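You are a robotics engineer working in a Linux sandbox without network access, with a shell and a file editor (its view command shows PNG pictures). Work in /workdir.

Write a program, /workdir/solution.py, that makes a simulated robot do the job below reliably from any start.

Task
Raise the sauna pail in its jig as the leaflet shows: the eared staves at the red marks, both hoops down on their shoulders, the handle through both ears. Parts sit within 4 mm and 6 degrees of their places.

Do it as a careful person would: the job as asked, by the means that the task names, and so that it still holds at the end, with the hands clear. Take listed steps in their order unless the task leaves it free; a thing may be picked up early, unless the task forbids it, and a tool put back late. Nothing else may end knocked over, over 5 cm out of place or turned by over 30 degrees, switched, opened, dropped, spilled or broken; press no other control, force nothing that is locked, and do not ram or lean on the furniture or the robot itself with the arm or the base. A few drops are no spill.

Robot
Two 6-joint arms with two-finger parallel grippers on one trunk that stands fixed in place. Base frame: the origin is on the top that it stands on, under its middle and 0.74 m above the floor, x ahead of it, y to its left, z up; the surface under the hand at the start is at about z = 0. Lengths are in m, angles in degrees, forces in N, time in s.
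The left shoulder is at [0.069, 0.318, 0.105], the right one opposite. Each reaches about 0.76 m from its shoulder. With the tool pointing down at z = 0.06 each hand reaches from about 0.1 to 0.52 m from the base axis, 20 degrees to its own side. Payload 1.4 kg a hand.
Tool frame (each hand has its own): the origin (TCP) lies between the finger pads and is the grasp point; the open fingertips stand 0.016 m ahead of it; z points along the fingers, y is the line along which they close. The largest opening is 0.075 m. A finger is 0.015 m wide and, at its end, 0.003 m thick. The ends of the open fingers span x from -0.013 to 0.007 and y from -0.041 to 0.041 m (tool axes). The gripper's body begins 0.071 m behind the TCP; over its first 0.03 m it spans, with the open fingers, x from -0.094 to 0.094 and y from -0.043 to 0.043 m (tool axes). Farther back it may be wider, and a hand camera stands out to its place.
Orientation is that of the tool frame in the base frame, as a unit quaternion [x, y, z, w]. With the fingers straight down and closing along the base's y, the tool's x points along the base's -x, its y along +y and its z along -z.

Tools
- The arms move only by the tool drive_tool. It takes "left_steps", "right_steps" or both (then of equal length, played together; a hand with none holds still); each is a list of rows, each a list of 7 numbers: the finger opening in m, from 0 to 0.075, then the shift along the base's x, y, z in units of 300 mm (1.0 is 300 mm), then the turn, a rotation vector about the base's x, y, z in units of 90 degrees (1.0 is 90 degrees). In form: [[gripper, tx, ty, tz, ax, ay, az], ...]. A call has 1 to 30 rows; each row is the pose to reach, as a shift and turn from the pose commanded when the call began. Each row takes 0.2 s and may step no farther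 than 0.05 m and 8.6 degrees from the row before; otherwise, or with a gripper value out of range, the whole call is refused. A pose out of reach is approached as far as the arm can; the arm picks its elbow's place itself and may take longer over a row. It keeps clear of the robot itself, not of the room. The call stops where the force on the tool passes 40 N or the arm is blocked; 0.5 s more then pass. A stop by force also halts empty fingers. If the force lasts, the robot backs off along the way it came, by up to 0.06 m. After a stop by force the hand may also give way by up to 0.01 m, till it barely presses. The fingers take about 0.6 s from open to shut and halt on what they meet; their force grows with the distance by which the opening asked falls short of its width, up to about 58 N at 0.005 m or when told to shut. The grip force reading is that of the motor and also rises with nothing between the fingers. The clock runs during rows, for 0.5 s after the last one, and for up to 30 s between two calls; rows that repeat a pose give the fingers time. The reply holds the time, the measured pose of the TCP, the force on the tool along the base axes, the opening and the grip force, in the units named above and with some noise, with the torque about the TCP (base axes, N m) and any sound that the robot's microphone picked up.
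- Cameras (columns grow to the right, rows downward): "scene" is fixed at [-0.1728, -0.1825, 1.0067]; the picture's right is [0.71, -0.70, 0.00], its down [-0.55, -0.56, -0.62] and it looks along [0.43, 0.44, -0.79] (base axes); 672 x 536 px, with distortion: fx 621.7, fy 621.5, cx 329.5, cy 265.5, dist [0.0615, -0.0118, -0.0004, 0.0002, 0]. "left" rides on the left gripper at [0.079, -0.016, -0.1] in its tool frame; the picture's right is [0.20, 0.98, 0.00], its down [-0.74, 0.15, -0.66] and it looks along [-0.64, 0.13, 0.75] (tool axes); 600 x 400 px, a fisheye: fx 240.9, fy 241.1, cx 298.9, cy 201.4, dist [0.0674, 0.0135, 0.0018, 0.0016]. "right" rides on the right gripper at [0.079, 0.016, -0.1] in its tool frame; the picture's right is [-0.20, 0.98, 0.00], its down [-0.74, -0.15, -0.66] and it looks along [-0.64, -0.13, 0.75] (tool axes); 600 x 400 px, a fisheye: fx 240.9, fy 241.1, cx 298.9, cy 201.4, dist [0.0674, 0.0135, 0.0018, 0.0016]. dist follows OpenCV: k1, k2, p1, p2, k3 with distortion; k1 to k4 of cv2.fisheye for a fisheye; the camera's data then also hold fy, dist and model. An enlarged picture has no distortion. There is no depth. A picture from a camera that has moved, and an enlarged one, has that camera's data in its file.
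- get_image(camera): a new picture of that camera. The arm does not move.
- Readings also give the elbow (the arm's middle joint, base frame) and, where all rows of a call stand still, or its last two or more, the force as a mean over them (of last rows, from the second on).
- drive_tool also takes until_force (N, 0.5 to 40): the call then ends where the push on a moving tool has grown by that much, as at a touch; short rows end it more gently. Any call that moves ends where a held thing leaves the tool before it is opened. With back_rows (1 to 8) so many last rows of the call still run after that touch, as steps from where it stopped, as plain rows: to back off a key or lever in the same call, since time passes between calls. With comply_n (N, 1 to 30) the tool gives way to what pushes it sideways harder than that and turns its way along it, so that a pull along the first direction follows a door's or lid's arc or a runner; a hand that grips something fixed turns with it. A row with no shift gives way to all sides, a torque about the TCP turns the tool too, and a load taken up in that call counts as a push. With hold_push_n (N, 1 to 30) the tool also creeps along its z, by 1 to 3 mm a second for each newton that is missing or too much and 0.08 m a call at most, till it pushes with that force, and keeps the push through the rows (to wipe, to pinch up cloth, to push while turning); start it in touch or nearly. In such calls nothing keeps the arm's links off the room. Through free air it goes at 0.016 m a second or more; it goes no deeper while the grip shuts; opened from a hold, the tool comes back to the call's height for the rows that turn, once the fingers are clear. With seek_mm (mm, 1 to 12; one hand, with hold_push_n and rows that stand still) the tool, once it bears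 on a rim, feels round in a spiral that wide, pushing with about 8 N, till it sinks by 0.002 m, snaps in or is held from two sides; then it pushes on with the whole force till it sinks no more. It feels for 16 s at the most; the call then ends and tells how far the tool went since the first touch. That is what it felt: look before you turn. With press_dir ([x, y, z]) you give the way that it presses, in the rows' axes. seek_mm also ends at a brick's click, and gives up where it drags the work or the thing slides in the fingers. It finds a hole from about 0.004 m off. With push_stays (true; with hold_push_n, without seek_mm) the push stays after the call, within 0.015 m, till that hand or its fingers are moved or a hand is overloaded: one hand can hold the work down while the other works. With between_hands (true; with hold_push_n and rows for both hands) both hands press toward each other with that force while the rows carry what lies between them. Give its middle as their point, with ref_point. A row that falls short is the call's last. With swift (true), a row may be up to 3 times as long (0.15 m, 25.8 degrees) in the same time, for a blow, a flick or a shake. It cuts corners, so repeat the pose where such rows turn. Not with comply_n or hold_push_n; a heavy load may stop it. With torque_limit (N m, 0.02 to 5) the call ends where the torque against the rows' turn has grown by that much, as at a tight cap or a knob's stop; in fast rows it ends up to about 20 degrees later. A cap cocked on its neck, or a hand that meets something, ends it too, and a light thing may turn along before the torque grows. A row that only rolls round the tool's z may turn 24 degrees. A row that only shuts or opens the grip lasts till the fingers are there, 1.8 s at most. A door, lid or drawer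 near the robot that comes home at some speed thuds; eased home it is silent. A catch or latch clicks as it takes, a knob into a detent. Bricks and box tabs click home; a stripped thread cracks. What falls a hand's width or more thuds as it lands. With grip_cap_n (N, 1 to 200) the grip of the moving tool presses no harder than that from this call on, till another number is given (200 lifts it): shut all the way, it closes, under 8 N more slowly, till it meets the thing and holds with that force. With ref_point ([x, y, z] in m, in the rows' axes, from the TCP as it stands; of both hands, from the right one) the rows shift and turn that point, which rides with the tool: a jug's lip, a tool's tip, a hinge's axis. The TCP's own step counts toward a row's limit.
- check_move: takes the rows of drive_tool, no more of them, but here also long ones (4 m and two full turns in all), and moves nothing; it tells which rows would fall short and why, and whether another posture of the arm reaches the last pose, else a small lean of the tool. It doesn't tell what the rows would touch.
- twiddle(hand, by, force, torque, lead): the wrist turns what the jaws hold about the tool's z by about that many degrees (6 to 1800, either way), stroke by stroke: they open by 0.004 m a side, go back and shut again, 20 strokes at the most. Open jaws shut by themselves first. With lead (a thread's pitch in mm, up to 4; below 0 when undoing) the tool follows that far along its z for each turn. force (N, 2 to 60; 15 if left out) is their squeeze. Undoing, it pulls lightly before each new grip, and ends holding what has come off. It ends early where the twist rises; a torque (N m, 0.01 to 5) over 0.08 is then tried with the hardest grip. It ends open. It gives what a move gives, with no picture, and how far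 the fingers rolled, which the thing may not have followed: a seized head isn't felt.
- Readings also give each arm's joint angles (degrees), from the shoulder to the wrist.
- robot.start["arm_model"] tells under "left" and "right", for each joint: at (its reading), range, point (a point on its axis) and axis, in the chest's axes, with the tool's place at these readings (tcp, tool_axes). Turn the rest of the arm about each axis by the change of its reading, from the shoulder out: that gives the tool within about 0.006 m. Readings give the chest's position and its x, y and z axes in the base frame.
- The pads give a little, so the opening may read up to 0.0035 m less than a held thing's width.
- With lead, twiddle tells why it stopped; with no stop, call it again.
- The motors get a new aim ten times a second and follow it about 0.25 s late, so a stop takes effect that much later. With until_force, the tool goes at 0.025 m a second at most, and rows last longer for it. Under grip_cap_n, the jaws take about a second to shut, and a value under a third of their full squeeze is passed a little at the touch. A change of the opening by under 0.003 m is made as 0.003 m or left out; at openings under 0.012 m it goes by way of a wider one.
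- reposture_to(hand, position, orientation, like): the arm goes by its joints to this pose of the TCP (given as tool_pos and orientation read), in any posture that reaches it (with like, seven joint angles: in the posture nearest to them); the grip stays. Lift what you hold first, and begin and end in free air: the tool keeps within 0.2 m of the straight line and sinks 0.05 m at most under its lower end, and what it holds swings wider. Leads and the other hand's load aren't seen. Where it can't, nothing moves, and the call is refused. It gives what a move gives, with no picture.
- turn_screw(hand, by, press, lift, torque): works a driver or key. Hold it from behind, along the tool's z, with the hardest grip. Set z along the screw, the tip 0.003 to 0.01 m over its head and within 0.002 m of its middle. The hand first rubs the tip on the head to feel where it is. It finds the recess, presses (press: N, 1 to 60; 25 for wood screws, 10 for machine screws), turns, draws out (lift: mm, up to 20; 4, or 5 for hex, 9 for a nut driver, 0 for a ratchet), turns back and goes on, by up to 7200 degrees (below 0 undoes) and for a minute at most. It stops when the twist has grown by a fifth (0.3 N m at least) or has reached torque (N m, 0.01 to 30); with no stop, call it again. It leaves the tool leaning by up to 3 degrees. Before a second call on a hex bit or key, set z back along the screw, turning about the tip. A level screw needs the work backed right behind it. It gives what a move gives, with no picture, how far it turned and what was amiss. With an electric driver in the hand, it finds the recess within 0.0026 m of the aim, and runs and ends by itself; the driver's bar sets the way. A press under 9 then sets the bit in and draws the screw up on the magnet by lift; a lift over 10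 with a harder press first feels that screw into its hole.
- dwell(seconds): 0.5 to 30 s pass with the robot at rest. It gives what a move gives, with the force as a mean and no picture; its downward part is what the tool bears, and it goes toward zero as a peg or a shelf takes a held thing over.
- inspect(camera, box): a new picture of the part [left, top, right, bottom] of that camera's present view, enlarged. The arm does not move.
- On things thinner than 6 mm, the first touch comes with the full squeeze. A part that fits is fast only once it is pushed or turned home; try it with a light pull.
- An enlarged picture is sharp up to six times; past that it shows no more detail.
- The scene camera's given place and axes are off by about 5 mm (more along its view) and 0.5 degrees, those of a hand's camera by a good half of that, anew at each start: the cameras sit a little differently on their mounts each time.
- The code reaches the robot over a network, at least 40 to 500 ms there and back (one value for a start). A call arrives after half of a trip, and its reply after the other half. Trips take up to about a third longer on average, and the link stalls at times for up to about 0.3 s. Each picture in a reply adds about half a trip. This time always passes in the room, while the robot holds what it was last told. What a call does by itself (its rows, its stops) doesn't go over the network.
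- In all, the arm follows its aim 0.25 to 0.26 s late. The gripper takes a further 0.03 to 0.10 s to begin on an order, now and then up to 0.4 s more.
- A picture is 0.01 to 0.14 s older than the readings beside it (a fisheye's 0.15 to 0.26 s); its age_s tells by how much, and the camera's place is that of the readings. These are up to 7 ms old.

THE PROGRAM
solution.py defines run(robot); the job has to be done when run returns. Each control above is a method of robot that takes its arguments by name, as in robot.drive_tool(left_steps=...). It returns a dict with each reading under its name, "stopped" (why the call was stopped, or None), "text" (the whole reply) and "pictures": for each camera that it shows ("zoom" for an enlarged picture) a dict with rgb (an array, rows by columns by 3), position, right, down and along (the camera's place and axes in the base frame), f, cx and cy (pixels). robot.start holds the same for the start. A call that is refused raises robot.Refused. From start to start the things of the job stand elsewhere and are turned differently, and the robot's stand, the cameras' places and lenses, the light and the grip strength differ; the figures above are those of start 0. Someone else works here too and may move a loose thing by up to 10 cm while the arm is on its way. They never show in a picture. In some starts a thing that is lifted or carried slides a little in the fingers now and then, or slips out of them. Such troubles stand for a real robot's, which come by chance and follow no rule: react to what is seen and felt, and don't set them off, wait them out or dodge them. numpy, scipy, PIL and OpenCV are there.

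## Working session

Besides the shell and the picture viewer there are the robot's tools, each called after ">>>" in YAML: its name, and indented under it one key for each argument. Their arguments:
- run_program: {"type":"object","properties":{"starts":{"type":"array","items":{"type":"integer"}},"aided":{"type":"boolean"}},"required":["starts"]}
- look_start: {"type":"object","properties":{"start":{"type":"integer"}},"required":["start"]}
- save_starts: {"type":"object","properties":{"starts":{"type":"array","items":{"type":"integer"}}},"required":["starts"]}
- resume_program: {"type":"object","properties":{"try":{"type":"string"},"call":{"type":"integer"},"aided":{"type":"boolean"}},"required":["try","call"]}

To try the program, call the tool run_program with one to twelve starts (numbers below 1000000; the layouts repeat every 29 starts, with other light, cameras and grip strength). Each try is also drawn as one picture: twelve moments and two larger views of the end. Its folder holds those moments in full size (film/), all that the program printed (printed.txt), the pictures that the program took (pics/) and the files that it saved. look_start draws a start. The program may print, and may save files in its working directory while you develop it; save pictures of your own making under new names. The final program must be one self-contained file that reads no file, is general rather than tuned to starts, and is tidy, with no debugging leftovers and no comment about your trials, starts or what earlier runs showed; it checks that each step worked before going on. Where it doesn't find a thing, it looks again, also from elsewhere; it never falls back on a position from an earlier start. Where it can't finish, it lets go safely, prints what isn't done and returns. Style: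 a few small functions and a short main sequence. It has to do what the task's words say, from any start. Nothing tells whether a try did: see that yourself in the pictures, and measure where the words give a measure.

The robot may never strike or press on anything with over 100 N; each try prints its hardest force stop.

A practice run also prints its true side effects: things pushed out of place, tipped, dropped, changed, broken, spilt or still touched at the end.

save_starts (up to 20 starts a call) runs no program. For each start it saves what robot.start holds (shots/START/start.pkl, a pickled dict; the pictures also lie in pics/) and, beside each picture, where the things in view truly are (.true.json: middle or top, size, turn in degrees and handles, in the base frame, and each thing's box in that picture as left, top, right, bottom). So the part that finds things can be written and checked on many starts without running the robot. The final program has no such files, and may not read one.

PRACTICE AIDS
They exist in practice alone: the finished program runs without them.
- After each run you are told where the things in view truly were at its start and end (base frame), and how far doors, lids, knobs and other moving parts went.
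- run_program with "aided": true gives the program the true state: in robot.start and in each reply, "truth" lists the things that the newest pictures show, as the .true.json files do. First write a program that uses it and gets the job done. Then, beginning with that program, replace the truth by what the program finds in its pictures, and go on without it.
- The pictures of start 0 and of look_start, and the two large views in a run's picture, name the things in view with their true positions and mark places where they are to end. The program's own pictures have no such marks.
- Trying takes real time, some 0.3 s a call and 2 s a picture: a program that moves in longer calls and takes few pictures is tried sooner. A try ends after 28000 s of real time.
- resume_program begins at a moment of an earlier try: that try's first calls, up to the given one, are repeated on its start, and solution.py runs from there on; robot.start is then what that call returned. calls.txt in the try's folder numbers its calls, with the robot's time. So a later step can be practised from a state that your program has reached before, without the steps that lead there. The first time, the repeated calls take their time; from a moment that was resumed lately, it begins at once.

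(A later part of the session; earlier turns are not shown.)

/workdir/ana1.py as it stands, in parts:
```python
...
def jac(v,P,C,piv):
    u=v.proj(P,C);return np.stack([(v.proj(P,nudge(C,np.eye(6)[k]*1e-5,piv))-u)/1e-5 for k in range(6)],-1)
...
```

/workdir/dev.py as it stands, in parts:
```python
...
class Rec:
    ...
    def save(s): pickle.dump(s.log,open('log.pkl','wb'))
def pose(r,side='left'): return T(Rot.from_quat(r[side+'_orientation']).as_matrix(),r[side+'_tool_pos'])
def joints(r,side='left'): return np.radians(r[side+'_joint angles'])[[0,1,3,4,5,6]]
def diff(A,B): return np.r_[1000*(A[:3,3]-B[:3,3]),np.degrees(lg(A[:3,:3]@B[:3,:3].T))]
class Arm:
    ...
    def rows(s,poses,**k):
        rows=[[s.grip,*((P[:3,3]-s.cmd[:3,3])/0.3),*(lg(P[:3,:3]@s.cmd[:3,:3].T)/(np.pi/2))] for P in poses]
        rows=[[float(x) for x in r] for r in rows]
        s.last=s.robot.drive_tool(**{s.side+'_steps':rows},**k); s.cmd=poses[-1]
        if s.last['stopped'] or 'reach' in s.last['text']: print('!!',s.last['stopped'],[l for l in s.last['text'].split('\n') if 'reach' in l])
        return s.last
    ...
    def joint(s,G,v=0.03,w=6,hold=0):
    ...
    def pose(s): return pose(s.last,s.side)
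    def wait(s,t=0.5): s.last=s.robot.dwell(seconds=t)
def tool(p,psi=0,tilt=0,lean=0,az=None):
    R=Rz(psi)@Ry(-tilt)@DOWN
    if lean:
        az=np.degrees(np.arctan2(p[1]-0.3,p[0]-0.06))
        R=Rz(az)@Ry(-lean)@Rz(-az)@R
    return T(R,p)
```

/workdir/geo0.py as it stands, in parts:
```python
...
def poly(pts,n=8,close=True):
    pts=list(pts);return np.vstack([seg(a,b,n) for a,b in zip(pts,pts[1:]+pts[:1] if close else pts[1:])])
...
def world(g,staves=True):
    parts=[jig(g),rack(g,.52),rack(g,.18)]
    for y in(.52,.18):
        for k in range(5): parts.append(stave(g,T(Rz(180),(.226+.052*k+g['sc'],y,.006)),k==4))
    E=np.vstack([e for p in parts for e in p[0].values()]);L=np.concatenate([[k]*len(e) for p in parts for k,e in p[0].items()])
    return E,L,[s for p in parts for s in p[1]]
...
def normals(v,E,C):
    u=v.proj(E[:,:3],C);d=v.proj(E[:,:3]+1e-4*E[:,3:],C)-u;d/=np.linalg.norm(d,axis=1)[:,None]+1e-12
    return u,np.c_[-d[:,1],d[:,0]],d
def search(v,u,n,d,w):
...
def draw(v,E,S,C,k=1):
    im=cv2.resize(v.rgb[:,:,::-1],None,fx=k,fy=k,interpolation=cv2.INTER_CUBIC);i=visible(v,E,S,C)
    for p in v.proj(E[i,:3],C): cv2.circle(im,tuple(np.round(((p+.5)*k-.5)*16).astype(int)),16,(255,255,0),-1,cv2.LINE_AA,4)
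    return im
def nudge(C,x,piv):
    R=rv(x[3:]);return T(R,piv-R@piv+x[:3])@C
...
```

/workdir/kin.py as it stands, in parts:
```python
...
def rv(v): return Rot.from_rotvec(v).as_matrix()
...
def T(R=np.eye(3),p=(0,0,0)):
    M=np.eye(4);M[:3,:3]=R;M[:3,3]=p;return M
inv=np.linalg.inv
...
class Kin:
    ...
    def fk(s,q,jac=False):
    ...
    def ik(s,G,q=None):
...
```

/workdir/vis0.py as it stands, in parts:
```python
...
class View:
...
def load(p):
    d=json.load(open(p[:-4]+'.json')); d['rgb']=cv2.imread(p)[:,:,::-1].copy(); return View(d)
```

```bash
cd /workdir; cat > ana2.py <<'E'
from dev import *
import sys
from scipy.optimize import least_squares
def grav(K,q):
    A,J,pt=K.fk(q,True);ax=J[3:].T
    ms=[(1,(pt[1]+pt[2])/2,1.2),(2,(pt[2]+pt[3])/2,.9),(3,(pt[3]+pt[4])/2,.45),(4,(pt[4]+pt[5])/2,.4),(5,A[:3,:3]@[-.035,0,-.09]+A[:3,3],.6)]
    return np.array([sum(np.cross(p-pt[j],[0,0,-9.81*m])@ax[j] for k,p,m in ms if k>=j) for j in range(6)])
for run in sys.argv[1:]:
    out,K=pickle.load(open(f'runs/{run}/cams.pkl','rb'))
    qs=[K.ik(o[4],o[0])[0] for o in out];Mt=inv(out[0][4])@out[0][1]
    qs=[K.ik(o[1]@inv(Mt),o[0])[0] for o in out]
    tau=np.array([grav(K,q) for q in qs]);b=np.zeros(6);B=[]
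    for i,q in enumerate(qs):
        if i: b=np.clip(b-(q-qs[i-1])/np.radians(.15),-1,1)
        B.append(b.copy())
    B=np.array(B);idx=list(range(0,30,3))+list(range(30,len(out)))
    if run==sys.argv[1]: print(tau[30:])
    for mode in range(4):
        def f(x,raw=False):
            r=[]
            for i in idx:
                dq=x[:6]+(mode>0)*x[12:18]*tau[i]+(mode>1)*x[18:24]*B[i]+(mode>2)*x[24:30]*np.tanh(tau[i]/.1)
                P=K.fk(qs[i]+np.radians(dq))@T(rv(np.radians(x[6:9])),x[9:12]/1000)
                r.append(diff(out[i][2]@inv(Mt),P))
            r=np.array(r)
            return r if raw else np.r_[(r/[.3,.3,.3,.1,.1,.1]).ravel(),x/3]
        s=least_squares(f,np.zeros(30));r=f(s.x,True)
        print(run,mode,'rms',r.std(0),'max',np.abs(r).max(0));print('   off',s.x[:6],'mount',s.x[6:12],'\n   comp',s.x[12:18],'back',s.x[18:24],'sg',s.x[24:])
E
python3 ana2.py 007_start10 007_start2
```

```text
[[ 0.    5.31  4.78  0.09 -0.01  0.  ]
 [ 0.    5.15  4.81  0.12  0.02  0.  ]
 [ 0.    4.53  4.83  0.15  0.05  0.  ]
 [ 0.    5.23  4.79  0.1  -0.01  0.  ]
 [ 0.    4.9   4.81  0.12 -0.04 -0.  ]
 [ 0.    4.04  4.86  0.17 -0.06  0.  ]
 [ 0.    2.35  4.83  0.18 -0.06  0.  ]
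 [ 0.    3.52  4.77  0.09 -0.02  0.  ]
 [ 0.    2.91  4.82  0.15  0.04 -0.  ]
 [ 0.    5.96  4.82  0.14  0.05  0.  ]
 [ 0.    5.77  4.83  0.15 -0.05 -0.  ]
 [ 0.    4.85  4.81  0.13 -0.04  0.  ]
 [ 0.    5.58  4.8   0.12  0.02  0.  ]
 [ 0.    4.4   4.95  0.53 -0.01  0.  ]
 [ 0.    6.25  4.69  0.52 -0.12  0.  ]
 [ 0.    6.71  5.    0.72 -0.12 -0.01]
 [ 0.    4.67  4.93  0.44 -0.04 -0.  ]
 [ 0.    4.23  4.91  0.63 -0.01  0.  ]
 [ 0.    3.48  4.83  0.31  0.06 -0.  ]
 [ 0.    5.43  4.89  0.52  0.15  0.01]]
007_start10 0 rms [1.27 0.82 0.45 0.29 0.17 0.19] max [4.49 1.91 1.46 0.8  0.36 0.45]
   off [-1.23 -0.33 -0.15 -0.17 -1.35  1.14] mount [ 0.14  0.04 -0.69  0.09 -0.58 -0.9 ] 
   comp [0. 0. 0. 0. 0. 0.] back [0. 0. 0. 0. 0. 0.] sg [0. 0. 0. 0. 0. 0.]
007_start10 1 rms [1.15 0.77 0.38 0.18 0.17 0.18] max [3.77 1.7  1.26 0.4  0.39 0.34]
   off [-1.25 -0.29 -4.37  0.56 -1.31  1.16] mount [ 0.15  0.08 -0.66  0.5  -0.66  2.98] 
   comp [0.   0.01 0.67 0.62 3.62 0.45] back [0. 0. 0. 0. 0. 0.] sg [0. 0. 0. 0. 0. 0.]
007_start10 2 rms [1.   0.61 0.4  0.18 0.15 0.06] max [3.06 1.46 1.3  0.52 0.39 0.13]
   off [-1.23 -0.36 -3.32  0.5  -1.35  1.13] mount [ 0.13  0.05 -0.69  0.09 -0.58  2.45] 
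   comp [-0.    0.01  0.49  0.5   3.71 -0.39] back [ 0.16  0.01 -0.    0.08  0.09  0.07] sg [0. 0. 0. 0. 0. 0.]
007_start10 3 rms [0.96 0.64 0.42 0.16 0.14 0.06] max [3.05 1.51 1.39 0.43 0.34 0.12]
   off [-1.24 -0.22 -1.6  -0.61 -1.35  1.13] mount [ 0.12  0.13 -0.68  0.37 -0.58  1.93] 
   comp [ 0.    0.02  0.49 -0.14 -1.73  0.02] back [0.15 0.02 0.02 0.1  0.08 0.07] sg [ 0.   -0.22 -1.6   1.28  0.71  0.15]
007_start2 0 rms [0.68 0.96 1.01 0.28 0.14 0.18] max [2.   2.86 2.44 0.82 0.49 0.42]
   off [-0.88 -1.45  0.12 -0.01 -1.77 -2.14] mount [-0.07 -0.21  0.12 -2.93  2.64  6.95] 
   comp [0. 0. 0. 0. 0. 0.] back [0. 0. 0. 0. 0. 0.] sg [0. 0. 0. 0. 0. 0.]
007_start2 1 rms [0.61 1.07 0.66 0.2  0.15 0.17] max [1.49 3.44 1.46 0.72 0.34 0.32]
   off [-0.87 -2.05 -2.96  0.54 -1.71 -2.13] mount [-0.02 -0.18  0.11 -2.73  2.62  9.84] 
   comp [-0.    0.12  0.5   0.34  2.89 -0.5 ] back [0. 0. 0. 0. 0. 0.] sg [0. 0. 0. 0. 0. 0.]
007_start2 2 rms [0.54 0.99 0.68 0.22 0.13 0.09] max [1.26 2.99 1.47 0.76 0.32 0.17]
   off [-0.88 -2.05 -2.81  0.64 -1.72 -2.13] mount [-0.02 -0.21  0.12 -2.95  2.61 10.01] 
   comp [ 0.    0.11  0.46  0.2   3.04 -1.43] back [0.08 0.01 0.03 0.1  0.06 0.04] sg [0. 0. 0. 0. 0. 0.]
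007_start2 3 rms [0.53 0.95 0.68 0.23 0.14 0.09] max [1.3  2.91 1.43 0.79 0.33 0.16]
   off [-0.87 -1.   -1.5   1.   -1.71 -2.12] mount [-0.02 -0.24  0.12 -3.03  2.61 10.31] 
   comp [-0.    0.11  0.48  0.39  4.59 -0.14] back [0.08 0.   0.02 0.09 0.06 0.05] sg [ 0.   -1.01 -1.5  -0.37 -0.2  -1.42]
```

```bash
cd /workdir; python3 - <<'E'
from geo0 import *
import pickle
g,C=pickle.load(open('ba1.pkl','rb'))
E,L,S=world(g)
v=load('runs/006_start10/pics/035_zoom.png')
im=draw(v,E[np.isin(L,['Ri','Ri0','plat'])],S,C[3],3)
a=im[60:560,500:1400]
v=load('runs/005_start5/pics/006_zoom.png')
im=draw(v,E[np.isin(L,['Ri','Ri0','plat'])],S,C[1],2)
b=im[480:980,120:1020]
gam=lambda x:(255*(x/255)**.6).astype(np.uint8)
cv2.imwrite('v/a.png',gam(np.hstack([a,b])))
E
```

```text
(no output)
```

View /workdir/v/a.png

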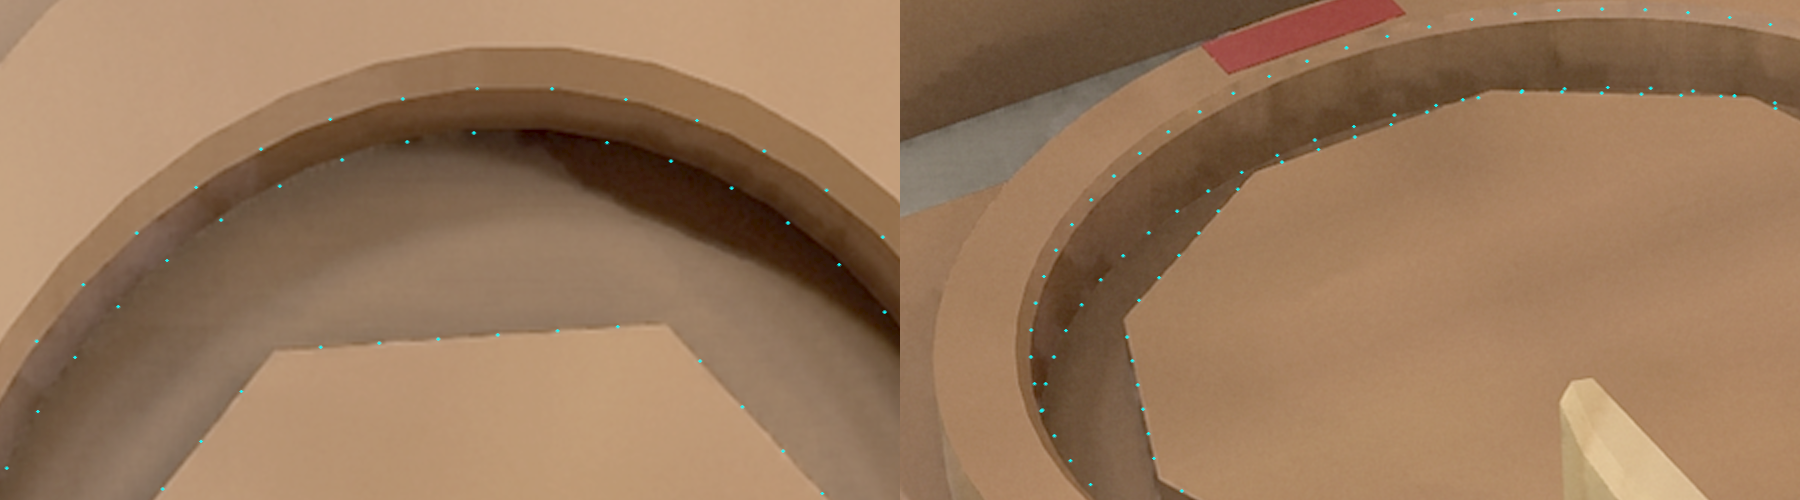

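```bash
cd /workdir; cat > solution.py <<'E'
import sys; sys.path.insert(0,'/workdir')
from dev import *
def run(robot):
    robot=Rec(robot)
    try: main(robot)
    finally: robot.save()
def main(robot):
    a=Arm(robot)
    p=a.cmd[:3,3]
    a.joint(tool((p[0],p[1],0.27),0,0,35))
    a.joint(tool((0.3,0.35,0.26),0,0,30))
    a.joint(tool((0.32,0.35,0.12),0,0,0));a.wait(1)
    for wig in (0,1):
      for j in (0,1,2,3):
        q0,_=a.K.ik(a.cmd);e=np.eye(6)[j]*(1 if wig==0 else -1)
        a.rows([a.K.fk(q0+np.radians(2)*e)]*4);a.wait(1);q0=q0+np.radians(2)*e
        P0=a.pose()[:3,3];J=a.K.fk(q0,True)[1][:3]@e;out=[]
        for d in np.arange(1,21)*.05:
            q=q0+np.radians(d)*e
            a.rows(([a.K.fk(q-np.radians(.6)*e)] if wig else [])+[a.K.fk(q)]*2)
            out.append(np.degrees((a.pose()[:3,3]-P0)@J/(J@J)))
        print(wig,j,np.array(out))
    # single steps, with reversals
    for j in (0,1,2,3,4):
        q0,_=a.K.ik(a.cmd);e=np.eye(6)[j];P0=a.pose()[:3,3];J=a.K.fk(q0,True)[1][:3]@e;out=[];out2=[]
        ds=np.array([2,-2,2,-1,1,-1,1,-.8,.8,-.6,.6,-1,-1.3,-1.6,-1.9,0])
        for d in ds:
            a.rows([a.K.fk(q0+np.radians(d)*e)]*2)
            out.append(np.degrees((a.pose()[:3,3]-P0)@J/(J@J)));a.wait(.5);out2.append(np.degrees((a.pose()[:3,3]-P0)@J/(J@J)))
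        print(j,np.array(out)-ds);print(j,np.array(out2)-ds)
E
```

```text
(no output)
```

>>> run_program:
  starts: [10]

```text
start 10: the program ran to its end; ended at 381 s after 340 calls; force stops 0; side effects: none; picture: runs/008_start10/film.png
truly, at the start (base frame, m): pail bottom middle [0.575, 0.64, 0.025], turned -85.0 degrees; plain stave middle [0.226, 0.52, 0.069], turned -90.0 degrees; plain stave middle [0.278, 0.52, 0.069], turned -90.0 degrees; plain stave middle [0.33, 0.52, 0.069], turned -90.0 degrees; plain stave middle [0.382, 0.52, 0.069], turned -90.0 degrees; eared stave middle [0.434, 0.519, 0.1], turned -90.0 degrees; plain stave middle [0.226, 0.18, 0.069], turned -90.0 degrees; plain stave middle [0.278, 0.18, 0.069], turned -90.0 degrees; plain stave middle [0.33, 0.18, 0.069], turned -90.0 degrees; plain stave middle [0.382, 0.18, 0.069], turned -90.0 degrees; eared stave middle [0.434, 0.18, 0.1], turned -90.0 degrees; broad hoop middle [0.265, 0.672, 0.011], turned -87.0 degrees; narrow hoop middle [0.231, 0.0, 0.007], turned -75.0 degrees; pail handle middle [0.44, 0.025, 0.027], turned -90.0 degrees; new leather middle [0.3, -0.365, 0.008], turned -90.0 degrees; new leather middle [0.25, -0.44, 0.008], turned -90.0 degrees
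truly, at the end (base frame, m): pail bottom middle [0.575, 0.64, 0.025], turned -85.0 degrees; plain stave middle [0.226, 0.52, 0.069], turned -90.0 degrees; plain stave middle [0.278, 0.52, 0.069], turned -90.0 degrees; plain stave middle [0.33, 0.52, 0.069], turned -90.0 degrees; plain stave middle [0.382, 0.52, 0.069], turned -90.0 degrees; eared stave middle [0.434, 0.519, 0.1], turned -90.0 degrees; plain stave middle [0.226, 0.18, 0.069], turned -90.0 degrees; plain stave middle [0.278, 0.18, 0.069], turned -90.0 degrees; plain stave middle [0.33, 0.18, 0.069], turned -90.0 degrees; plain stave middle [0.382, 0.18, 0.069], turned -90.0 degrees; eared stave middle [0.434, 0.18, 0.1], turned -90.0 degrees; broad hoop middle [0.265, 0.672, 0.011], turned -87.0 degrees; narrow hoop middle [0.231, 0.0, 0.007], turned -75.0 degrees; pail handle middle [0.44, 0.025, 0.027], turned -90.0 degrees; new leather middle [0.3, -0.365, 0.008], turned -90.0 degrees; new leather middle [0.25, -0.44, 0.008], turned -90.0 degrees
0 0 [0.   0.02 0.03 0.03 0.05 0.05 0.06 0.06 0.09 0.11 0.28 0.31 0.31 0.33 0.33 0.41 0.41 0.5  0.52 0.52]
0 1 [-0.    0.02  0.05  0.23  0.47  0.56  0.8   0.8   0.84  0.84  0.87  1.1   1.12  1.12  1.19  1.22  1.22  1.26  1.29  1.31]
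0 2 [0.01 0.12 0.14 0.16 0.17 0.2  0.21 0.23 0.27 0.33 0.35 0.38 0.4  0.56 0.59 0.65 0.67 0.73 0.74 0.76]
0 3 [0.04 0.06 0.05 0.21 0.23 0.41 0.42 0.58 0.61 0.63 0.63 0.74 0.77 0.79 1.03 1.06 1.06 1.07 1.31 1.37]
1 0 [-0.01 -0.01 -0.05 -0.05  0.16  0.16  0.25  0.38  0.38  0.38  0.38  0.4   0.5   0.5   0.5   0.52  0.81  0.84  0.81  0.84]
1 1 [0.1  0.13 0.13 0.57 0.57 0.6  0.63 0.63 0.63 0.65 0.68 0.68 0.91 1.05 1.25 1.25 1.28 1.31 1.31 1.33]
1 2 [0.27 0.3  0.31 0.31 0.5  0.75 0.96 1.01 1.01 1.01 1.04 1.05 1.05 1.06 1.11 1.15 1.16 1.17 1.21 1.24]
1 3 [0.18 0.2  0.27 0.28 0.26 0.42 0.45 0.69 0.77 0.91 1.01 0.97 0.99 1.08 1.18 1.27 1.31 1.31 1.35 1.31]
0 [-0.2   0.59 -0.29  0.43 -0.36  0.38 -0.37  0.65 -0.11  0.65 -0.15  0.32  0.51  0.45  0.26 -0.35]
0 [-0.18  0.57 -0.29  0.43 -0.35  0.36 -0.37  0.6  -0.09  0.65 -0.15  0.32  0.49  0.43  0.05 -0.33]
1 [-1.33 -0.06 -1.07  0.39 -1.17  0.55 -1.33  0.35 -1.13  0.2  -0.95  0.56  0.84  0.34  0.62 -1.21]
1 [-1.33 -0.06 -1.07  0.36 -1.17  0.55 -1.35  0.33 -1.13  0.21 -0.95  0.54  0.81  0.34  0.59 -1.21]
2 [-0.95  0.26 -0.74  0.73 -0.74  0.9  -0.79  0.98 -0.5   0.98 -0.14  0.98  1.04  1.13  1.14 -0.35]
2 [-0.83  0.24 -0.73  0.61 -0.68  0.88 -0.77  0.95 -0.39  0.97 -0.12  0.95  1.01  1.1   1.11 -0.35]
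3 [-0.87  0.72 -0.48  0.65 -0.61  0.71 -0.43  0.57 -0.42  0.5  -0.59  0.72  0.98  0.75  0.71 -0.38]
3 [-0.75  0.67 -0.37  0.6  -0.57  0.69 -0.31  0.54 -0.4   0.5  -0.59  0.7   0.98  0.74  0.72 -0.36]
4 [-0.88  0.79 -0.61  0.72 -0.75  0.78 -0.59  0.97 -0.26  0.77 -0.21  0.74  0.74  0.78  0.76 -0.56]
4 [-0.88  0.7  -0.53  0.69 -0.5   0.74 -0.52  0.97 -0.26  0.77 -0.21  0.67  0.74  0.75  0.76 -0.56]
```

```bash
cd /workdir; python3 - <<'E'
from geo0 import *
from dev import *
import pickle,os
log=pickle.load(open('runs/006_start10/log.pkl','rb'))
for n,k,o in log:
    if 'left_tool_pos' in o: last=o
    if 'left' in o['pictures']:
        v=View(o['pictures']['left']);M=inv(pose(last))@v.pose;print(M[:3].ravel().round(4).tolist())
        if len(o['pictures'])==1 and last['left_tool_pos'][2]<0.1: keep=v
im=keep.rgb[130:400,100:480]
im=cv2.resize(im,None,fx=4,fy=4,interpolation=cv2.INTER_CUBIC)
im=(255*np.clip(im/130,0,1)**.8).astype(np.uint8)
cv2.imwrite('v/a.png',im[:,:,::-1])
E
```

```text
[0.2041, -0.738, -0.6432, 0.0794, 0.979, 0.1539, 0.134, -0.0166, 0.0001, -0.657, 0.7539, -0.1008]
[0.2032, -0.738, -0.6435, 0.0781, 0.9791, 0.1525, 0.1342, -0.0166, -0.0009, -0.6574, 0.7536, -0.1012]
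[0.2023, -0.7379, -0.6439, 0.0788, 0.9793, 0.1526, 0.1328, -0.0168, 0.0002, -0.6574, 0.7535, -0.1013]
[0.2037, -0.7381, -0.6432, 0.0792, 0.979, 0.1535, 0.1339, -0.0165, -0.0001, -0.657, 0.7539, -0.1012]
[0.2045, -0.7373, -0.6439, 0.0797, 0.9789, 0.1541, 0.1345, -0.0168, 0.0001, -0.6578, 0.7532, -0.1009]
[0.2052, -0.7372, -0.6437, 0.0798, 0.9787, 0.1544, 0.1351, -0.0169, -0.0002, -0.6578, 0.7532, -0.1002]
[0.2046, -0.7382, -0.6428, 0.0795, 0.9788, 0.1549, 0.1337, -0.0166, 0.0009, -0.6565, 0.7543, -0.1006]
[0.2035, -0.7374, -0.6441, 0.0794, 0.9791, 0.1531, 0.134, -0.016, -0.0002, -0.6578, 0.7531, -0.1009]
[0.2038, -0.7384, -0.6428, 0.0787, 0.979, 0.1537, 0.1339, -0.017, -0.0001, -0.6566, 0.7543, -0.1013]
[0.2031, -0.7381, -0.6434, 0.0787, 0.9792, 0.1546, 0.1317, -0.0154, 0.0023, -0.6567, 0.7541, -0.1012]
[0.204, -0.7379, -0.6433, 0.078, 0.979, 0.1526, 0.1353, -0.0171, -0.0017, -0.6574, 0.7536, -0.1009]
```

View /workdir/v/a.png

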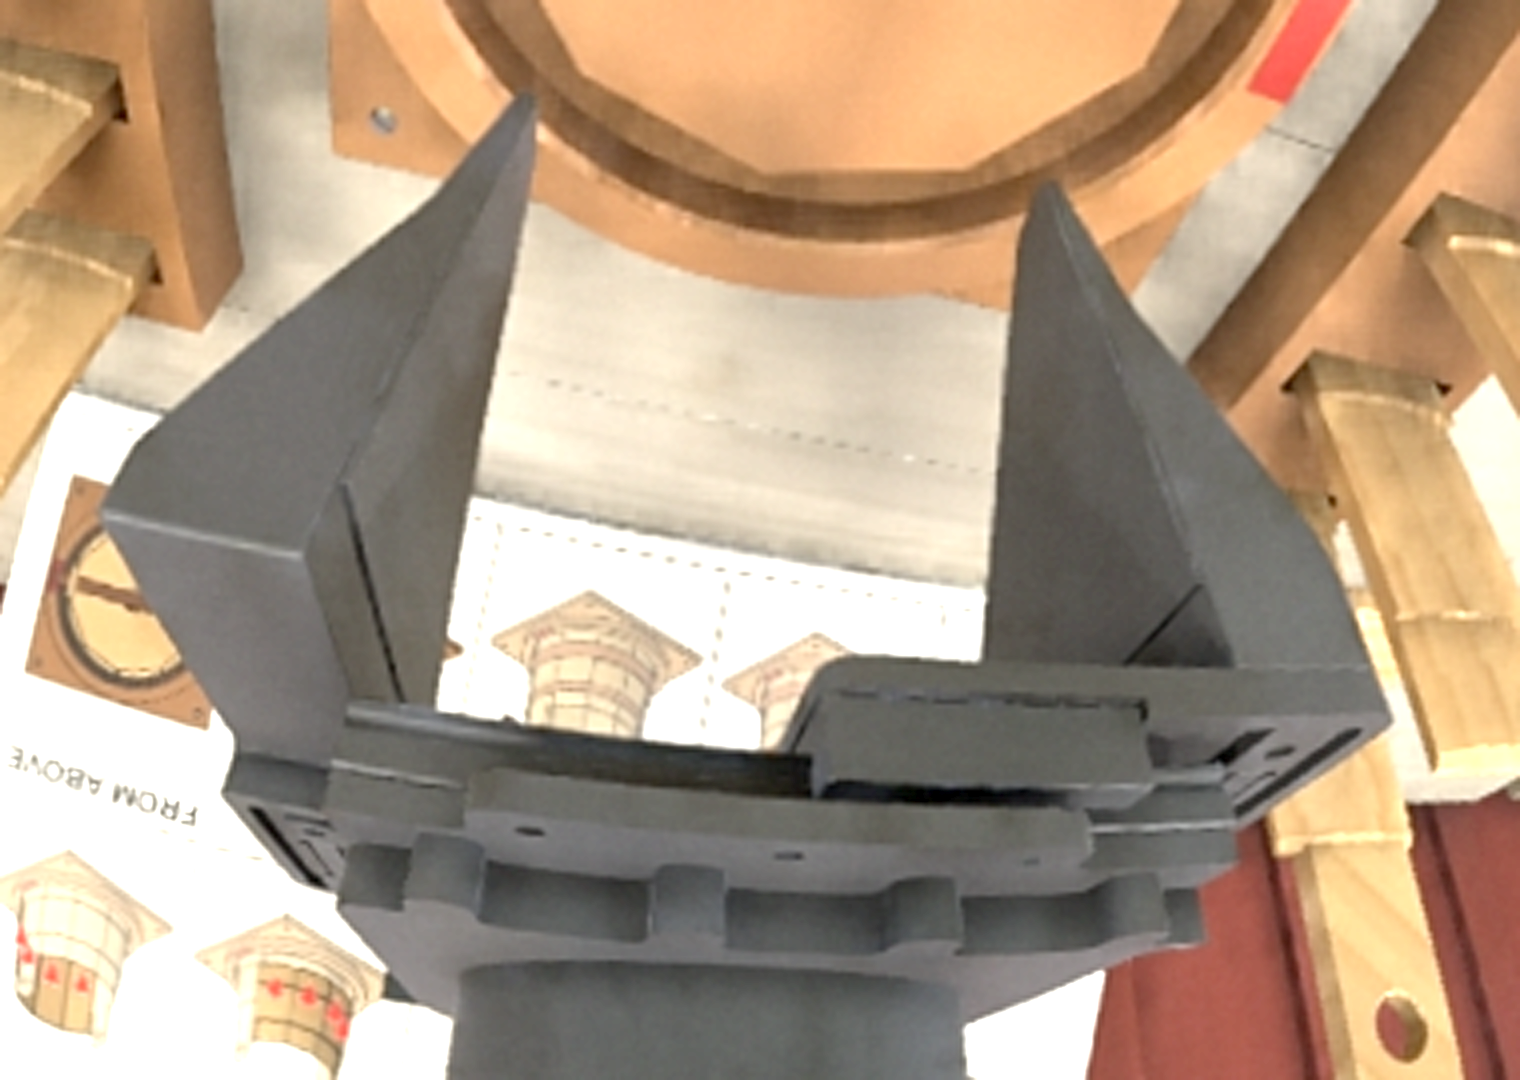

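```bash
cd /workdir; python3 - <<'E'
from geo0 import *
from dev import *
for run in ['007_start10','007_start2']:
    out,K=pickle.load(open(f'runs/{run}/cams.pkl','rb'))
    M0=inv(K.fk(out[0][0]))@out[0][1]
    print(M0[:3].round(4).tolist())
    for o in out[::6][:5]+out[30::2]:
        print(np.degrees(o[0]).round(0),'tool-fk',diff(o[4],K.fk(o[0])),'cam-fk',diff(o[1]@inv(M0),K.fk(o[0])))
E
```

```text
[[0.2044, -0.7384, -0.6426, 0.0797], [0.9789, 0.1545, 0.1337, -0.0171], [0.0006, -0.6564, 0.7544, -0.1005]]
[ -9.   7.  97.  75.  91. -10.] tool-fk [-0.09 -0.38 -0.16 -0.1   0.02 -0.03] cam-fk [ 0.  0.  0. -0.  0. -0.]
[-8.  8. 97. 76. 91. -9.] tool-fk [-0.36 -0.37  0.04 -0.    0.11 -0.12] cam-fk [-0.45  0.27  0.49  0.05  0.01 -0.07]
[-8.  9. 96. 76. 91. -8.] tool-fk [-0.54 -0.17 -0.04  0.03  0.04 -0.01] cam-fk [-0.23  0.26  0.35  0.06 -0.01 -0.02]
[-9.  9. 96. 76. 91. -8.] tool-fk [-0.4  -0.43  0.48  0.06 -0.    0.03] cam-fk [-0.12  0.22  0.52  0.07 -0.03  0.01]
[-9.  8. 97. 75. 90. -9.] tool-fk [ 0.07 -0.35  0.08  0.04 -0.11  0.02] cam-fk [-0.1  -0.19  0.07  0.   -0.08 -0.06]
[-9.  4. 96. 81. 90. -9.] tool-fk [-0.51 -0.15  0.22  0.09 -0.03  0.14] cam-fk [ 0.01  0.51  0.57  0.07 -0.09  0.07]
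[-21.  -2. 101.  81.  90.  68.] tool-fk [-0.37 -0.01  0.27  0.02 -0.02 -0.03] cam-fk [-2.13  0.52  0.32  0.01 -0.    0.02]
[ -4.   1.  98.  81.  90. -53.] tool-fk [-0.52 -0.34 -0.02 -0.08  0.05 -0.13] cam-fk [-0.08 -0.8   0.13 -0.01  0.01 -0.06]
[ -2. -19. 114.  85.  90. -91.] tool-fk [ 0.22 -0.08  0.07 -0.01 -0.14 -0.01] cam-fk [ 0.04 -1.45  0.43 -0.05 -0.16  0.02]
[-27. -14. 111.  83.  90.  62.] tool-fk [-0.07  0.05  0.19 -0.02  0.02  0.01] cam-fk [-1.57  0.74  0.35  0.06 -0.04 -0.06]
[ -2.   7.  92.  82.  90. -91.] tool-fk [-0.32 -0.14  0.11 -0.02  0.11 -0.01] cam-fk [-0.59 -1.65  0.17  0.01 -0.01 -0.02]
[-29.   6.  92.  82.  90.  30.] tool-fk [-0.6   0.24 -0.11 -0.    0.12  0.13] cam-fk [-1.33  1.24  0.23  0.03  0.08  0.06]
[-32.  12.  64.  87. 108.  46.] tool-fk [-0.23 -0.15  0.21  0.03  0.   -0.01] cam-fk [-1.8   0.61  0.92  0.02  0.01  0.05]
[-50.  -2.  88.  80.  97.  31.] tool-fk [-0.06 -0.11 -0.01 -0.09  0.05 -0.02] cam-fk [-2.02  0.78  0.52  0.    0.08  0.02]
[ 39. -10.  98.  85.  78. -58.] tool-fk [ 0.19 -0.24  0.35 -0.04 -0.2  -0.05] cam-fk [-0.26 -1.62  0.91 -0.06 -0.21 -0.08]
[[0.2025, -0.7393, -0.6422, 0.0778], [0.9793, 0.153, 0.1327, -0.0168], [0.0001, -0.6557, 0.755, -0.1004]]
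[-10.   7.  97.  75.  90. -10.] tool-fk [-0.31  0.04 -0.49 -0.11  0.06 -0.05] cam-fk [ 0. -0.  0. -0.  0.  0.]
[-8.  8. 97. 76. 91. -8.] tool-fk [ 0.09  0.25 -0.19 -0.01 -0.07  0.03] cam-fk [ 0.15  0.5   0.43  0.04 -0.06 -0.04]
[-8.  9. 96. 76. 91. -8.] tool-fk [-0.24  0.16  0.11  0.07  0.05  0.03] cam-fk [-0.03  0.45  0.36  0.06 -0.04 -0.01]
[-9.  9. 96. 76. 90. -9.] tool-fk [-0.09  0.15  0.08  0.01  0.08  0.02] cam-fk [ 0.09  0.33  0.41  0.11 -0.05  0.  ]
[-9.  9. 97. 75. 90. -9.] tool-fk [ 0.08  0.11 -0.09  0.   -0.01  0.02] cam-fk [-0.09  0.33  0.17  0.08 -0.04 -0.01]
[-10.   4.  96.  81.  90.  -9.] tool-fk [ 0.01  0.08 -0.05  0.07 -0.04 -0.08] cam-fk [ 0.18  0.23  0.58  0.12 -0.09 -0.13]
[-21.  -2. 101.  81.  90.  68.] tool-fk [-0.27  0.07  0.34  0.01 -0.02  0.05] cam-fk [ 0.14 -1.03  0.55  0.08  0.03 -0.  ]
[ -4.   0.  99.  81.  90. -53.] tool-fk [-0.17 -0.11  0.28 -0.09 -0.07  0.02] cam-fk [ 0.56  0.6   0.48 -0.04 -0.08 -0.02]
[ -2. -19. 115.  84.  90. -91.] tool-fk [-0.41  0.15 -0.15  0.03  0.12 -0.01] cam-fk [ 0.91  0.47  0.19 -0.05  0.05 -0.04]
[-27. -14. 111.  82.  90.  62.] tool-fk [-0.23  0.09  0.01 -0.01  0.04 -0.01] cam-fk [ 0.11 -0.95  0.42  0.14  0.07 -0.08]
[ -2.   7.  91.  82.  90. -91.] tool-fk [ 0.16  0.34  0.31  0.01 -0.02 -0.03] cam-fk [ 1.09  0.74  0.3  -0.03 -0.08 -0.03]
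[-29.   6.  91.  82.  90.  30.] tool-fk [ 0.14  0.22  0.22 -0.04 -0.06 -0.01] cam-fk [ 0.05 -0.57  0.4   0.09 -0.04 -0.04]
[-32.  12.  64.  87. 108.  46.] tool-fk [-0.05  0.03  0.15 -0.05 -0.06 -0.08] cam-fk [ 0.27 -0.73  0.25  0.12 -0.04 -0.03]
[-50.  -2.  89.  80.  97.  31.] tool-fk [-0.26 -0.03  0.05 -0.01  0.16  0.03] cam-fk [ 0.07 -0.92  0.04  0.08  0.06 -0.04]
[ 39. -10.  98.  84.  78. -58.] tool-fk [-0.13 -0.08 -0.02 -0.05  0.1   0.01] cam-fk [ 1.4   0.3   0.06  0.01  0.03 -0.04]
```

```bash
cd /workdir; cat > ana3.py <<'E'
from dev import *
import sys
from scipy.optimize import least_squares
def grav(K,q):
    A,J,pt=K.fk(q,True);ax=J[3:].T
    ms=[(1,(pt[1]+pt[2])/2,1.2),(2,(pt[2]+pt[3])/2,.9),(3,(pt[3]+pt[4])/2,.45),(4,(pt[4]+pt[5])/2,.4),(5,A[:3,:3]@[-.035,0,-.09]+A[:3,3],.6)]
    return np.array([sum(np.cross(p-pt[j],[0,0,-9.81*m])@ax[j] for k,p,m in ms if k>=j) for j in range(6)])
Mt=T(Rot.from_matrix([[0.2037,-0.738,-0.6433],[0.979,0.1535,0.1339],[0,-0.657,0.7539]]).as_matrix(),[.079,-.0164,-.1008])
for run in sys.argv[1:]:
    out,K=pickle.load(open(f'runs/{run}/cams.pkl','rb'))
    qs=[]
    for o in out:
        A,J,_=K.fk(o[0],True);J=J[:3];qs.append(o[0]+J.T@np.linalg.solve(J@J.T+np.eye(3)*(.0001/.0006)**2,o[4][:3,3]-A[:3,3]))
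    tau=np.array([grav(K,q) for q in qs]);b=np.zeros(6);B=[]
    for i,q in enumerate(qs):
        if i: b=np.clip(b-(q-qs[i-1])/np.radians(.15),-1,1)
        B.append(b.copy())
    B=np.array(B);idx=list(range(0,30,3))+list(range(30,len(out)))
    for mode in (0,2,3,4,5):
        def f(x,raw=False):
            r=[]
            for i in idx:
                dq=x[:6]+(mode>0)*x[12:18]*(tau[i]-tau.mean(0))+(mode>1)*x[18:24]*B[i]+(mode in(3,5))*(x[24:30]*np.sin(qs[i])+x[30:36]*np.cos(qs[i]))
                P=T(rv(np.radians(x[36:39])*(mode>3)),x[39:42]/1000*(mode>3))@K.fk(qs[i]+np.radians(dq))@T(rv(np.radians(x[6:9])),x[9:12]/1000)
                r.append(diff(out[i][2]@inv(Mt),P))
            r=np.array(r)
            return r if raw else np.r_[(r/[.3,.3,.3,.1,.1,.1]).ravel(),x/3]
        s=least_squares(f,np.zeros(42));r=f(s.x,True)
        print(run,mode,'rms',r.std(0),'max',np.abs(r).max(0))
        if mode in(2,4):print('   off',s.x[:6],'mount',s.x[6:12],'\n   comp',s.x[12:18],'back',s.x[18:24],'base',s.x[36:])
    print(r[10:])
E
python3 ana3.py 007_start10 007_start2
```

```text
007_start10 0 rms [1.15 0.8  0.49 0.3  0.15 0.18] max [3.99 1.75 1.41 0.8  0.3  0.41]
007_start10 2 rms [0.91 0.66 0.39 0.2  0.13 0.06] max [2.8  1.63 1.18 0.58 0.36 0.14]
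   off [-1.18 -0.53 -1.02  0.84 -1.41  1.1 ] mount [ 0.11  0.06 -0.81 -0.32 -0.38  3.85] 
   comp [-0.    0.04  0.5   0.4   3.47 -0.53] back [ 0.14  0.   -0.02  0.08  0.11  0.08] base [0. 0. 0. 0. 0. 0.]
007_start10 3 rms [0.72 0.56 0.35 0.17 0.09 0.1 ] max [2.02 1.57 1.06 0.48 0.23 0.3 ]
007_start10 4 rms [0.21 0.26 0.18 0.05 0.07 0.06] max [0.59 0.93 0.38 0.13 0.16 0.16]
   off [-0.29  0.43 -0.3   0.18 -1.4   1.31] mount [-0.04 -0.14 -1.44 -0.59  0.17 -1.3 ] 
   comp [-0.    0.04 -0.06  0.43  1.78  0.36] back [ 0.16  0.03 -0.01  0.05  0.07  0.06] base [ 0.1  -0.91  0.02  0.9   3.95 -3.49]
007_start10 5 rms [0.19 0.24 0.14 0.05 0.07 0.05] max [0.59 0.92 0.26 0.14 0.14 0.16]
[[ 0.31 -0.02  0.02  0.01 -0.09  0.01]
 [-0.03  0.14  0.08 -0.02 -0.14 -0.09]
 [-0.06 -0.13  0.22  0.06  0.03  0.09]
 [-0.3  -0.    0.13 -0.01  0.07 -0.04]
 [-0.04  0.37 -0.09 -0.11  0.07 -0.07]
 [-0.01  0.09  0.26 -0.01 -0.01  0.04]
 [-0.19  0.03 -0.11 -0.11 -0.04 -0.05]
 [-0.09 -0.39 -0.23  0.02  0.02 -0.06]
 [ 0.19  0.13  0.14 -0.02 -0.06 -0.02]
 [-0.14 -0.04  0.08 -0.   -0.09  0.03]
 [ 0.07 -0.27  0.26  0.14  0.03 -0.01]
 [ 0.37  0.04  0.07 -0.07  0.02 -0.02]
 [ 0.09  0.4   0.05 -0.02  0.05  0.06]
 [ 0.01  0.27 -0.17  0.   -0.07 -0.05]
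 [-0.   -0.22  0.09  0.02  0.1  -0.06]
 [ 0.23 -0.03  0.09  0.    0.03 -0.03]
 [-0.05 -0.02 -0.14 -0.04  0.13  0.04]
 [-0.05  0.01 -0.09 -0.08 -0.06  0.02]
 [ 0.02 -0.03 -0.23  0.05  0.02  0.02]
 [-0.2  -0.15 -0.14 -0.03 -0.12  0.09]]
007_start2 0 rms [0.6  0.87 0.9  0.29 0.14 0.19] max [1.83 2.41 2.13 0.89 0.45 0.42]
007_start2 2 rms [0.48 0.87 0.64 0.22 0.12 0.09] max [0.99 2.67 1.56 0.8  0.26 0.21]
   off [-0.77 -1.26 -0.75  0.65 -1.78 -2.14] mount [-0.07 -0.18  0.13 -3.17  2.61 10.04] 
   comp [-0.    0.09  0.49  0.17  3.03 -0.65] back [0.1  0.01 0.01 0.08 0.08 0.04] base [0. 0. 0. 0. 0. 0.]
007_start2 3 rms [0.36 0.44 0.49 0.19 0.08 0.17] max [0.98 1.45 1.43 0.64 0.17 0.57]
007_start2 4 rms [0.19 0.24 0.24 0.07 0.06 0.08] max [0.46 0.77 0.58 0.17 0.17 0.16]
   off [-0.06  0.68 -0.11 -0.77 -1.68 -1.99] mount [-0.16 -0.38 -0.04 -2.86  2.64  1.97] 
   comp [ 0.    0.03 -0.18  0.35  1.78  0.87] back [0.15 0.03 0.   0.05 0.07 0.04] base [ 0.07 -1.11  0.37  0.03  0.12 -3.13]
007_start2 5 rms [0.18 0.23 0.19 0.07 0.06 0.07] max [0.42 0.75 0.54 0.17 0.14 0.17]
[[ 0.2   0.06  0.16  0.08 -0.01 -0.1 ]
 [ 0.    0.18  0.23 -0.03 -0.02 -0.03]
 [ 0.07 -0.13  0.17  0.02  0.02  0.1 ]
 [-0.2  -0.17  0.11 -0.02  0.01 -0.01]
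 [ 0.22  0.05  0.01 -0.09  0.11  0.04]
 [-0.36 -0.01  0.06  0.01 -0.09  0.05]
 [ 0.05  0.05 -0.09 -0.11  0.02 -0.13]
 [-0.22 -0.13 -0.18 -0.02 -0.09 -0.09]
 [ 0.34 -0.39  0.25  0.17 -0.01  0.04]
 [ 0.03 -0.12  0.13 -0.05 -0.06  0.07]
 [ 0.09 -0.2   0.42  0.14 -0.02 -0.02]
 [ 0.11  0.14  0.22 -0.1   0.08 -0.03]
 [-0.42  0.75 -0.21 -0.1  -0.01 -0.03]
 [ 0.25 -0.08  0.03 -0.01  0.02 -0.03]
 [-0.06 -0.18  0.01  0.1   0.04 -0.13]
 [-0.02 -0.09 -0.02 -0.01  0.01 -0.1 ]
 [ 0.04  0.13 -0.18 -0.01  0.14  0.02]
 [ 0.1   0.34 -0.04 -0.03 -0.    0.01]
 [-0.2  -0.01 -0.54  0.06 -0.08  0.04]
 [-0.13  0.05  0.08 -0.06 -0.06  0.02]]
```

```bash
cd /workdir; cat > fing.py <<'E'
from geo0 import *
from dev import *
import os
from ana1 import jac
Mt=T(Rot.from_matrix([[0.2037,-0.738,-0.6433],[0.979,0.1535,0.1339],[0,-0.657,0.7539]]).as_matrix(),[.079,-.0164,-.1008])
log=pickle.load(open('runs/006_start10/log.pkl','rb'))
for n,k,o in log:
    if 'left_tool_pos' in o: last=o
    if list(o['pictures'])==['left'] and last['left_tool_pos'][2]<0.1: v=View(o['pictures']['left'])
def ray(v,uv):
    p=(np.array(uv)-v.c)/[v.f,v.fy];td=np.linalg.norm(p);t=td
    for i in range(20): t=td/(1+t*t*(v.k[0]+t*t*(v.k[1]+t*t*(v.k[2]+t*t*v.k[3]))))
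    return np.r_[p/td*np.sin(t),np.cos(t)]
def bp(C,uv,ax,val):
    d=C[:3,:3]@ray(v,uv);return C[:3,3]+d*(val-C[ax,3])/d[ax]
Z=lambda p:(np.array(p)+.5)/4-.5+[100,130]
curves=[([(512,101),(465,160),(400,222),(280,320),(165,416)],0,.0075),([(1060,188),(1090,240),(1130,305),(1210,410),(1295,510)],0,.0075),
        ([(536,122),(532,185),(500,335),(482,440),(468,520)],1,-.0375),([(1029,198),(1018,250),(1008,340),(1002,420),(990,560)],1,.0375)]
from scipy.optimize import minimize
UV=[]
for c,ax,val in curves:
    c=Z(c)
    # snap the polyline to the picture
    for it in range(3):
        rows=[];rhs=[]
        for i in range(len(c)-1):
            t=np.linspace(.05,.95,10);u=c[i]+(c[i+1]-c[i])*t[:,None];d=(c[i+1]-c[i]);d/=np.linalg.norm(d);n=np.array([-d[1],d[0]])
            o,st=search(v,u,np.tile(n,(10,1)),np.tile(d,(10,1)),3)
            for tt,oo in zip(t,o): r=np.zeros(len(c));r[i]=1-tt;r[i+1]=tt;rows.append(r);rhs.append(oo)
        x=np.linalg.lstsq(np.array(rows),np.array(rhs),rcond=None)[0];d=np.gradient(c,axis=0);d/=np.linalg.norm(d,axis=1)[:,None];c=c+np.c_[-d[:,1],d[:,0]]*x[:,None]
    UV.append(c)
C0=Mt@T(p=Mt[:3,:3].T@[-.0006,.0002,-.0013])
def fit(v,E,C):
    piv=C[:3,3].copy();tot=np.zeros(6);C1=C
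    for w in (12,12,8,5,3,2,2):
        u,n,d=normals(v,E,C);o,st=search(v,u,n,d,w);J=np.einsum('na,nak->nk',n,jac(v,E[:,:3],C,C[:3,3]));x=np.zeros(6);Pi=np.diag(1/np.r_[[.004]*3,[.003]*3]**2)
        for it in range(6):
            r=o-J@x;W=(st>.1)/(1+(r/(w/4))**2)/4;x=np.linalg.solve(J.T@(J*W[:,None])+Pi,J.T@(W*o)-Pi@tot)
        C=nudge(C,x,C[:3,3]);tot+=x
    return C,np.mean(np.abs(r)<.6)
for rep in range(3):
    P=[[bp(C0,u,ax,val) for u in c] for c,(_,ax,val) in zip(UV,curves)]
    E=np.vstack([poly(p,8,False) for p in P]);ds=[]
    for s in sorted(map(int,os.listdir('shots'))):
        if not os.path.exists(f'shots/{s}/start.pkl'): continue
        st=pickle.load(open(f'shots/{s}/start.pkl','rb'))
        for side in('left','right'):
            M=Mt if side=='left' else np.diag([1,-1,1,1.])@Mt@np.diag([-1,1,1,1.])
            C,fr=fit(View(st['pictures'][side]),E,M);ds.append(np.r_[diff(C,M),fr])
            if rep==2 and s in(2,10) and side=='left': print(s,ds[-1])
    ds=np.array(ds);ok=ds[:,6]>.6
    print(ok.mean(),ds[0::2][ok[0::2]].mean(0),ds[1::2][ok[1::2]].mean(0),ds[ok].std(0))
    if rep<2: C0[:3,3]-=ds[ok].mean(0)[:3]/1000
print(diff(C0,Mt))
for p in P: print((np.array(p)*1000).round(1).tolist())
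for uv in [(105,515),(303,553),(1390,718),(820,660),(1230,665),(468,775),(1090,815)]: print(uv,bp(C0,Z(uv),0,.0075)*1000)
# side profile
for n,k,o in log:
    if 'left_tool_pos' in o: last=o
    if 'zoom' in o['pictures'] and k['camera']=='scene' and abs(last['left_joint angles'][6])>80 and last['left_opening']<.02:
        z=View(o['pictures']['zoom']);q=joints(last);K=Kin(log[0][2])
        A=T(rv(np.radians([.1,-.91,.02])),[.0009,.004,-.0035])@K.fk(q+np.radians([-.29,.43,-.3,.18,-1.4,1.31]))
        C=inv(A)@T(p=[-.0056,-.002,.002])@z.pose
        for uv in [(962,600),(993,597),(925,650),(850,722),(800,750),(735,778),(728,815),(745,895),(1018,730),(1030,780),(1043,875),(1030,912),(780,982),(1255,795),(1326,842),(1295,892),(1225,848),(990,935),(995,960)]:
            d=C[:3,:3]@np.r_[(np.array(uv)-[672,538]-z.c)/z.f,1];print(uv,(C[:3,3]-d*C[1,3]/d[1])*1000)
E
python3 fing.py
```

```text
0.9807692307692307 [-0.32  0.25  1.39  0.05  0.   -0.03  0.82] [ 0.72 -0.8  -1.62  0.02 -0.02 -0.01  0.72] [2.34 1.73 2.66 0.03 0.02 0.02 0.08]
1.0 [-0.51  0.51  1.46  0.05  0.   -0.03  0.82] [ 0.35 -0.56 -0.7   0.01 -0.02 -0.    0.73] [2.3  1.71 2.44 0.04 0.02 0.02 0.08]
2 [-2.47  1.78  1.71  0.07 -0.02 -0.04  0.78]
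10 [-0.59  0.5  -1.72  0.05 -0.   -0.03  0.91]
1.0 [-0.43  0.54  1.12  0.05  0.   -0.03  0.82] [ 0.38 -0.53 -0.97  0.01 -0.02 -0.    0.74] [2.3  1.71 2.41 0.03 0.02 0.02 0.08]
[-0.71  0.49 -1.6   0.    0.    0.  ]
[[7.5, -40.9, 9.9], [7.5, -43.2, -5.3], [7.5, -46.9, -19.2], [7.5, -54.6, -36.8], [7.5, -60.5, -51.3]]
[[7.5, 38.6, 12.2], [7.5, 40.7, 0.5], [7.5, 43.0, -12.6], [7.5, 50.2, -29.1], [7.5, 56.2, -44.0]]
[[3.6, -37.5, 11.5], [-5.5, -37.5, 9.1], [-17.4, -37.5, -9.9], [-24.6, -37.5, -22.7], [-29.6, -37.5, -32.2]]
[[0.9, 37.5, 18.1], [-7.4, 37.5, 15.3], [-16.6, 37.5, 4.1], [-24.1, 37.5, -5.9], [-36.2, 37.5, -23.6]]
(105, 515) [  7.5  -61.06 -62.78]
(303, 553) [  7.5  -42.67 -62.37]
(1390, 718) [  7.5   58.15 -69.76]
(820, 660) [  7.5    0.73 -65.37]
(1230, 665) [  7.5   40.44 -63.8 ]
(468, 775) [  7.5  -25.32 -78.36]
(1090, 815) [  7.5   22.74 -78.04]
(962, 600) [ 2.27  0.   21.6 ]
(993, 597) [13.39  0.   20.54]
(925, 650) [-14.02   0.     3.76]
(850, 722) [-44.63   0.   -19.94]
(800, 750) [-63.61   0.   -27.54]
(735, 778) [-87.65   0.   -34.  ]
(728, 815) [-92.01  -0.   -48.13]
(745, 895) [-90.33   0.   -80.42]
(1018, 730) [ 13.06   0.   -35.29]
(1030, 780) [ 13.83   0.   -55.91]
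(1043, 875) [ 11.95   0.   -93.58]
(1030, 912) [   5.15   -0.   -106.74]
(780, 982) [ -83.      0.   -115.85]
(1255, 795) [ 89.53   0.   -77.7 ]
(1326, 842) [ 109.86    0.   -100.72]
(1295, 892) [  95.54    0.   -117.49]
(1225, 848) [ 75.34   0.   -95.97]
(990, 935) [  -9.76    0.   -112.65]
(995, 960) [  -9.64    0.   -122.36]
```

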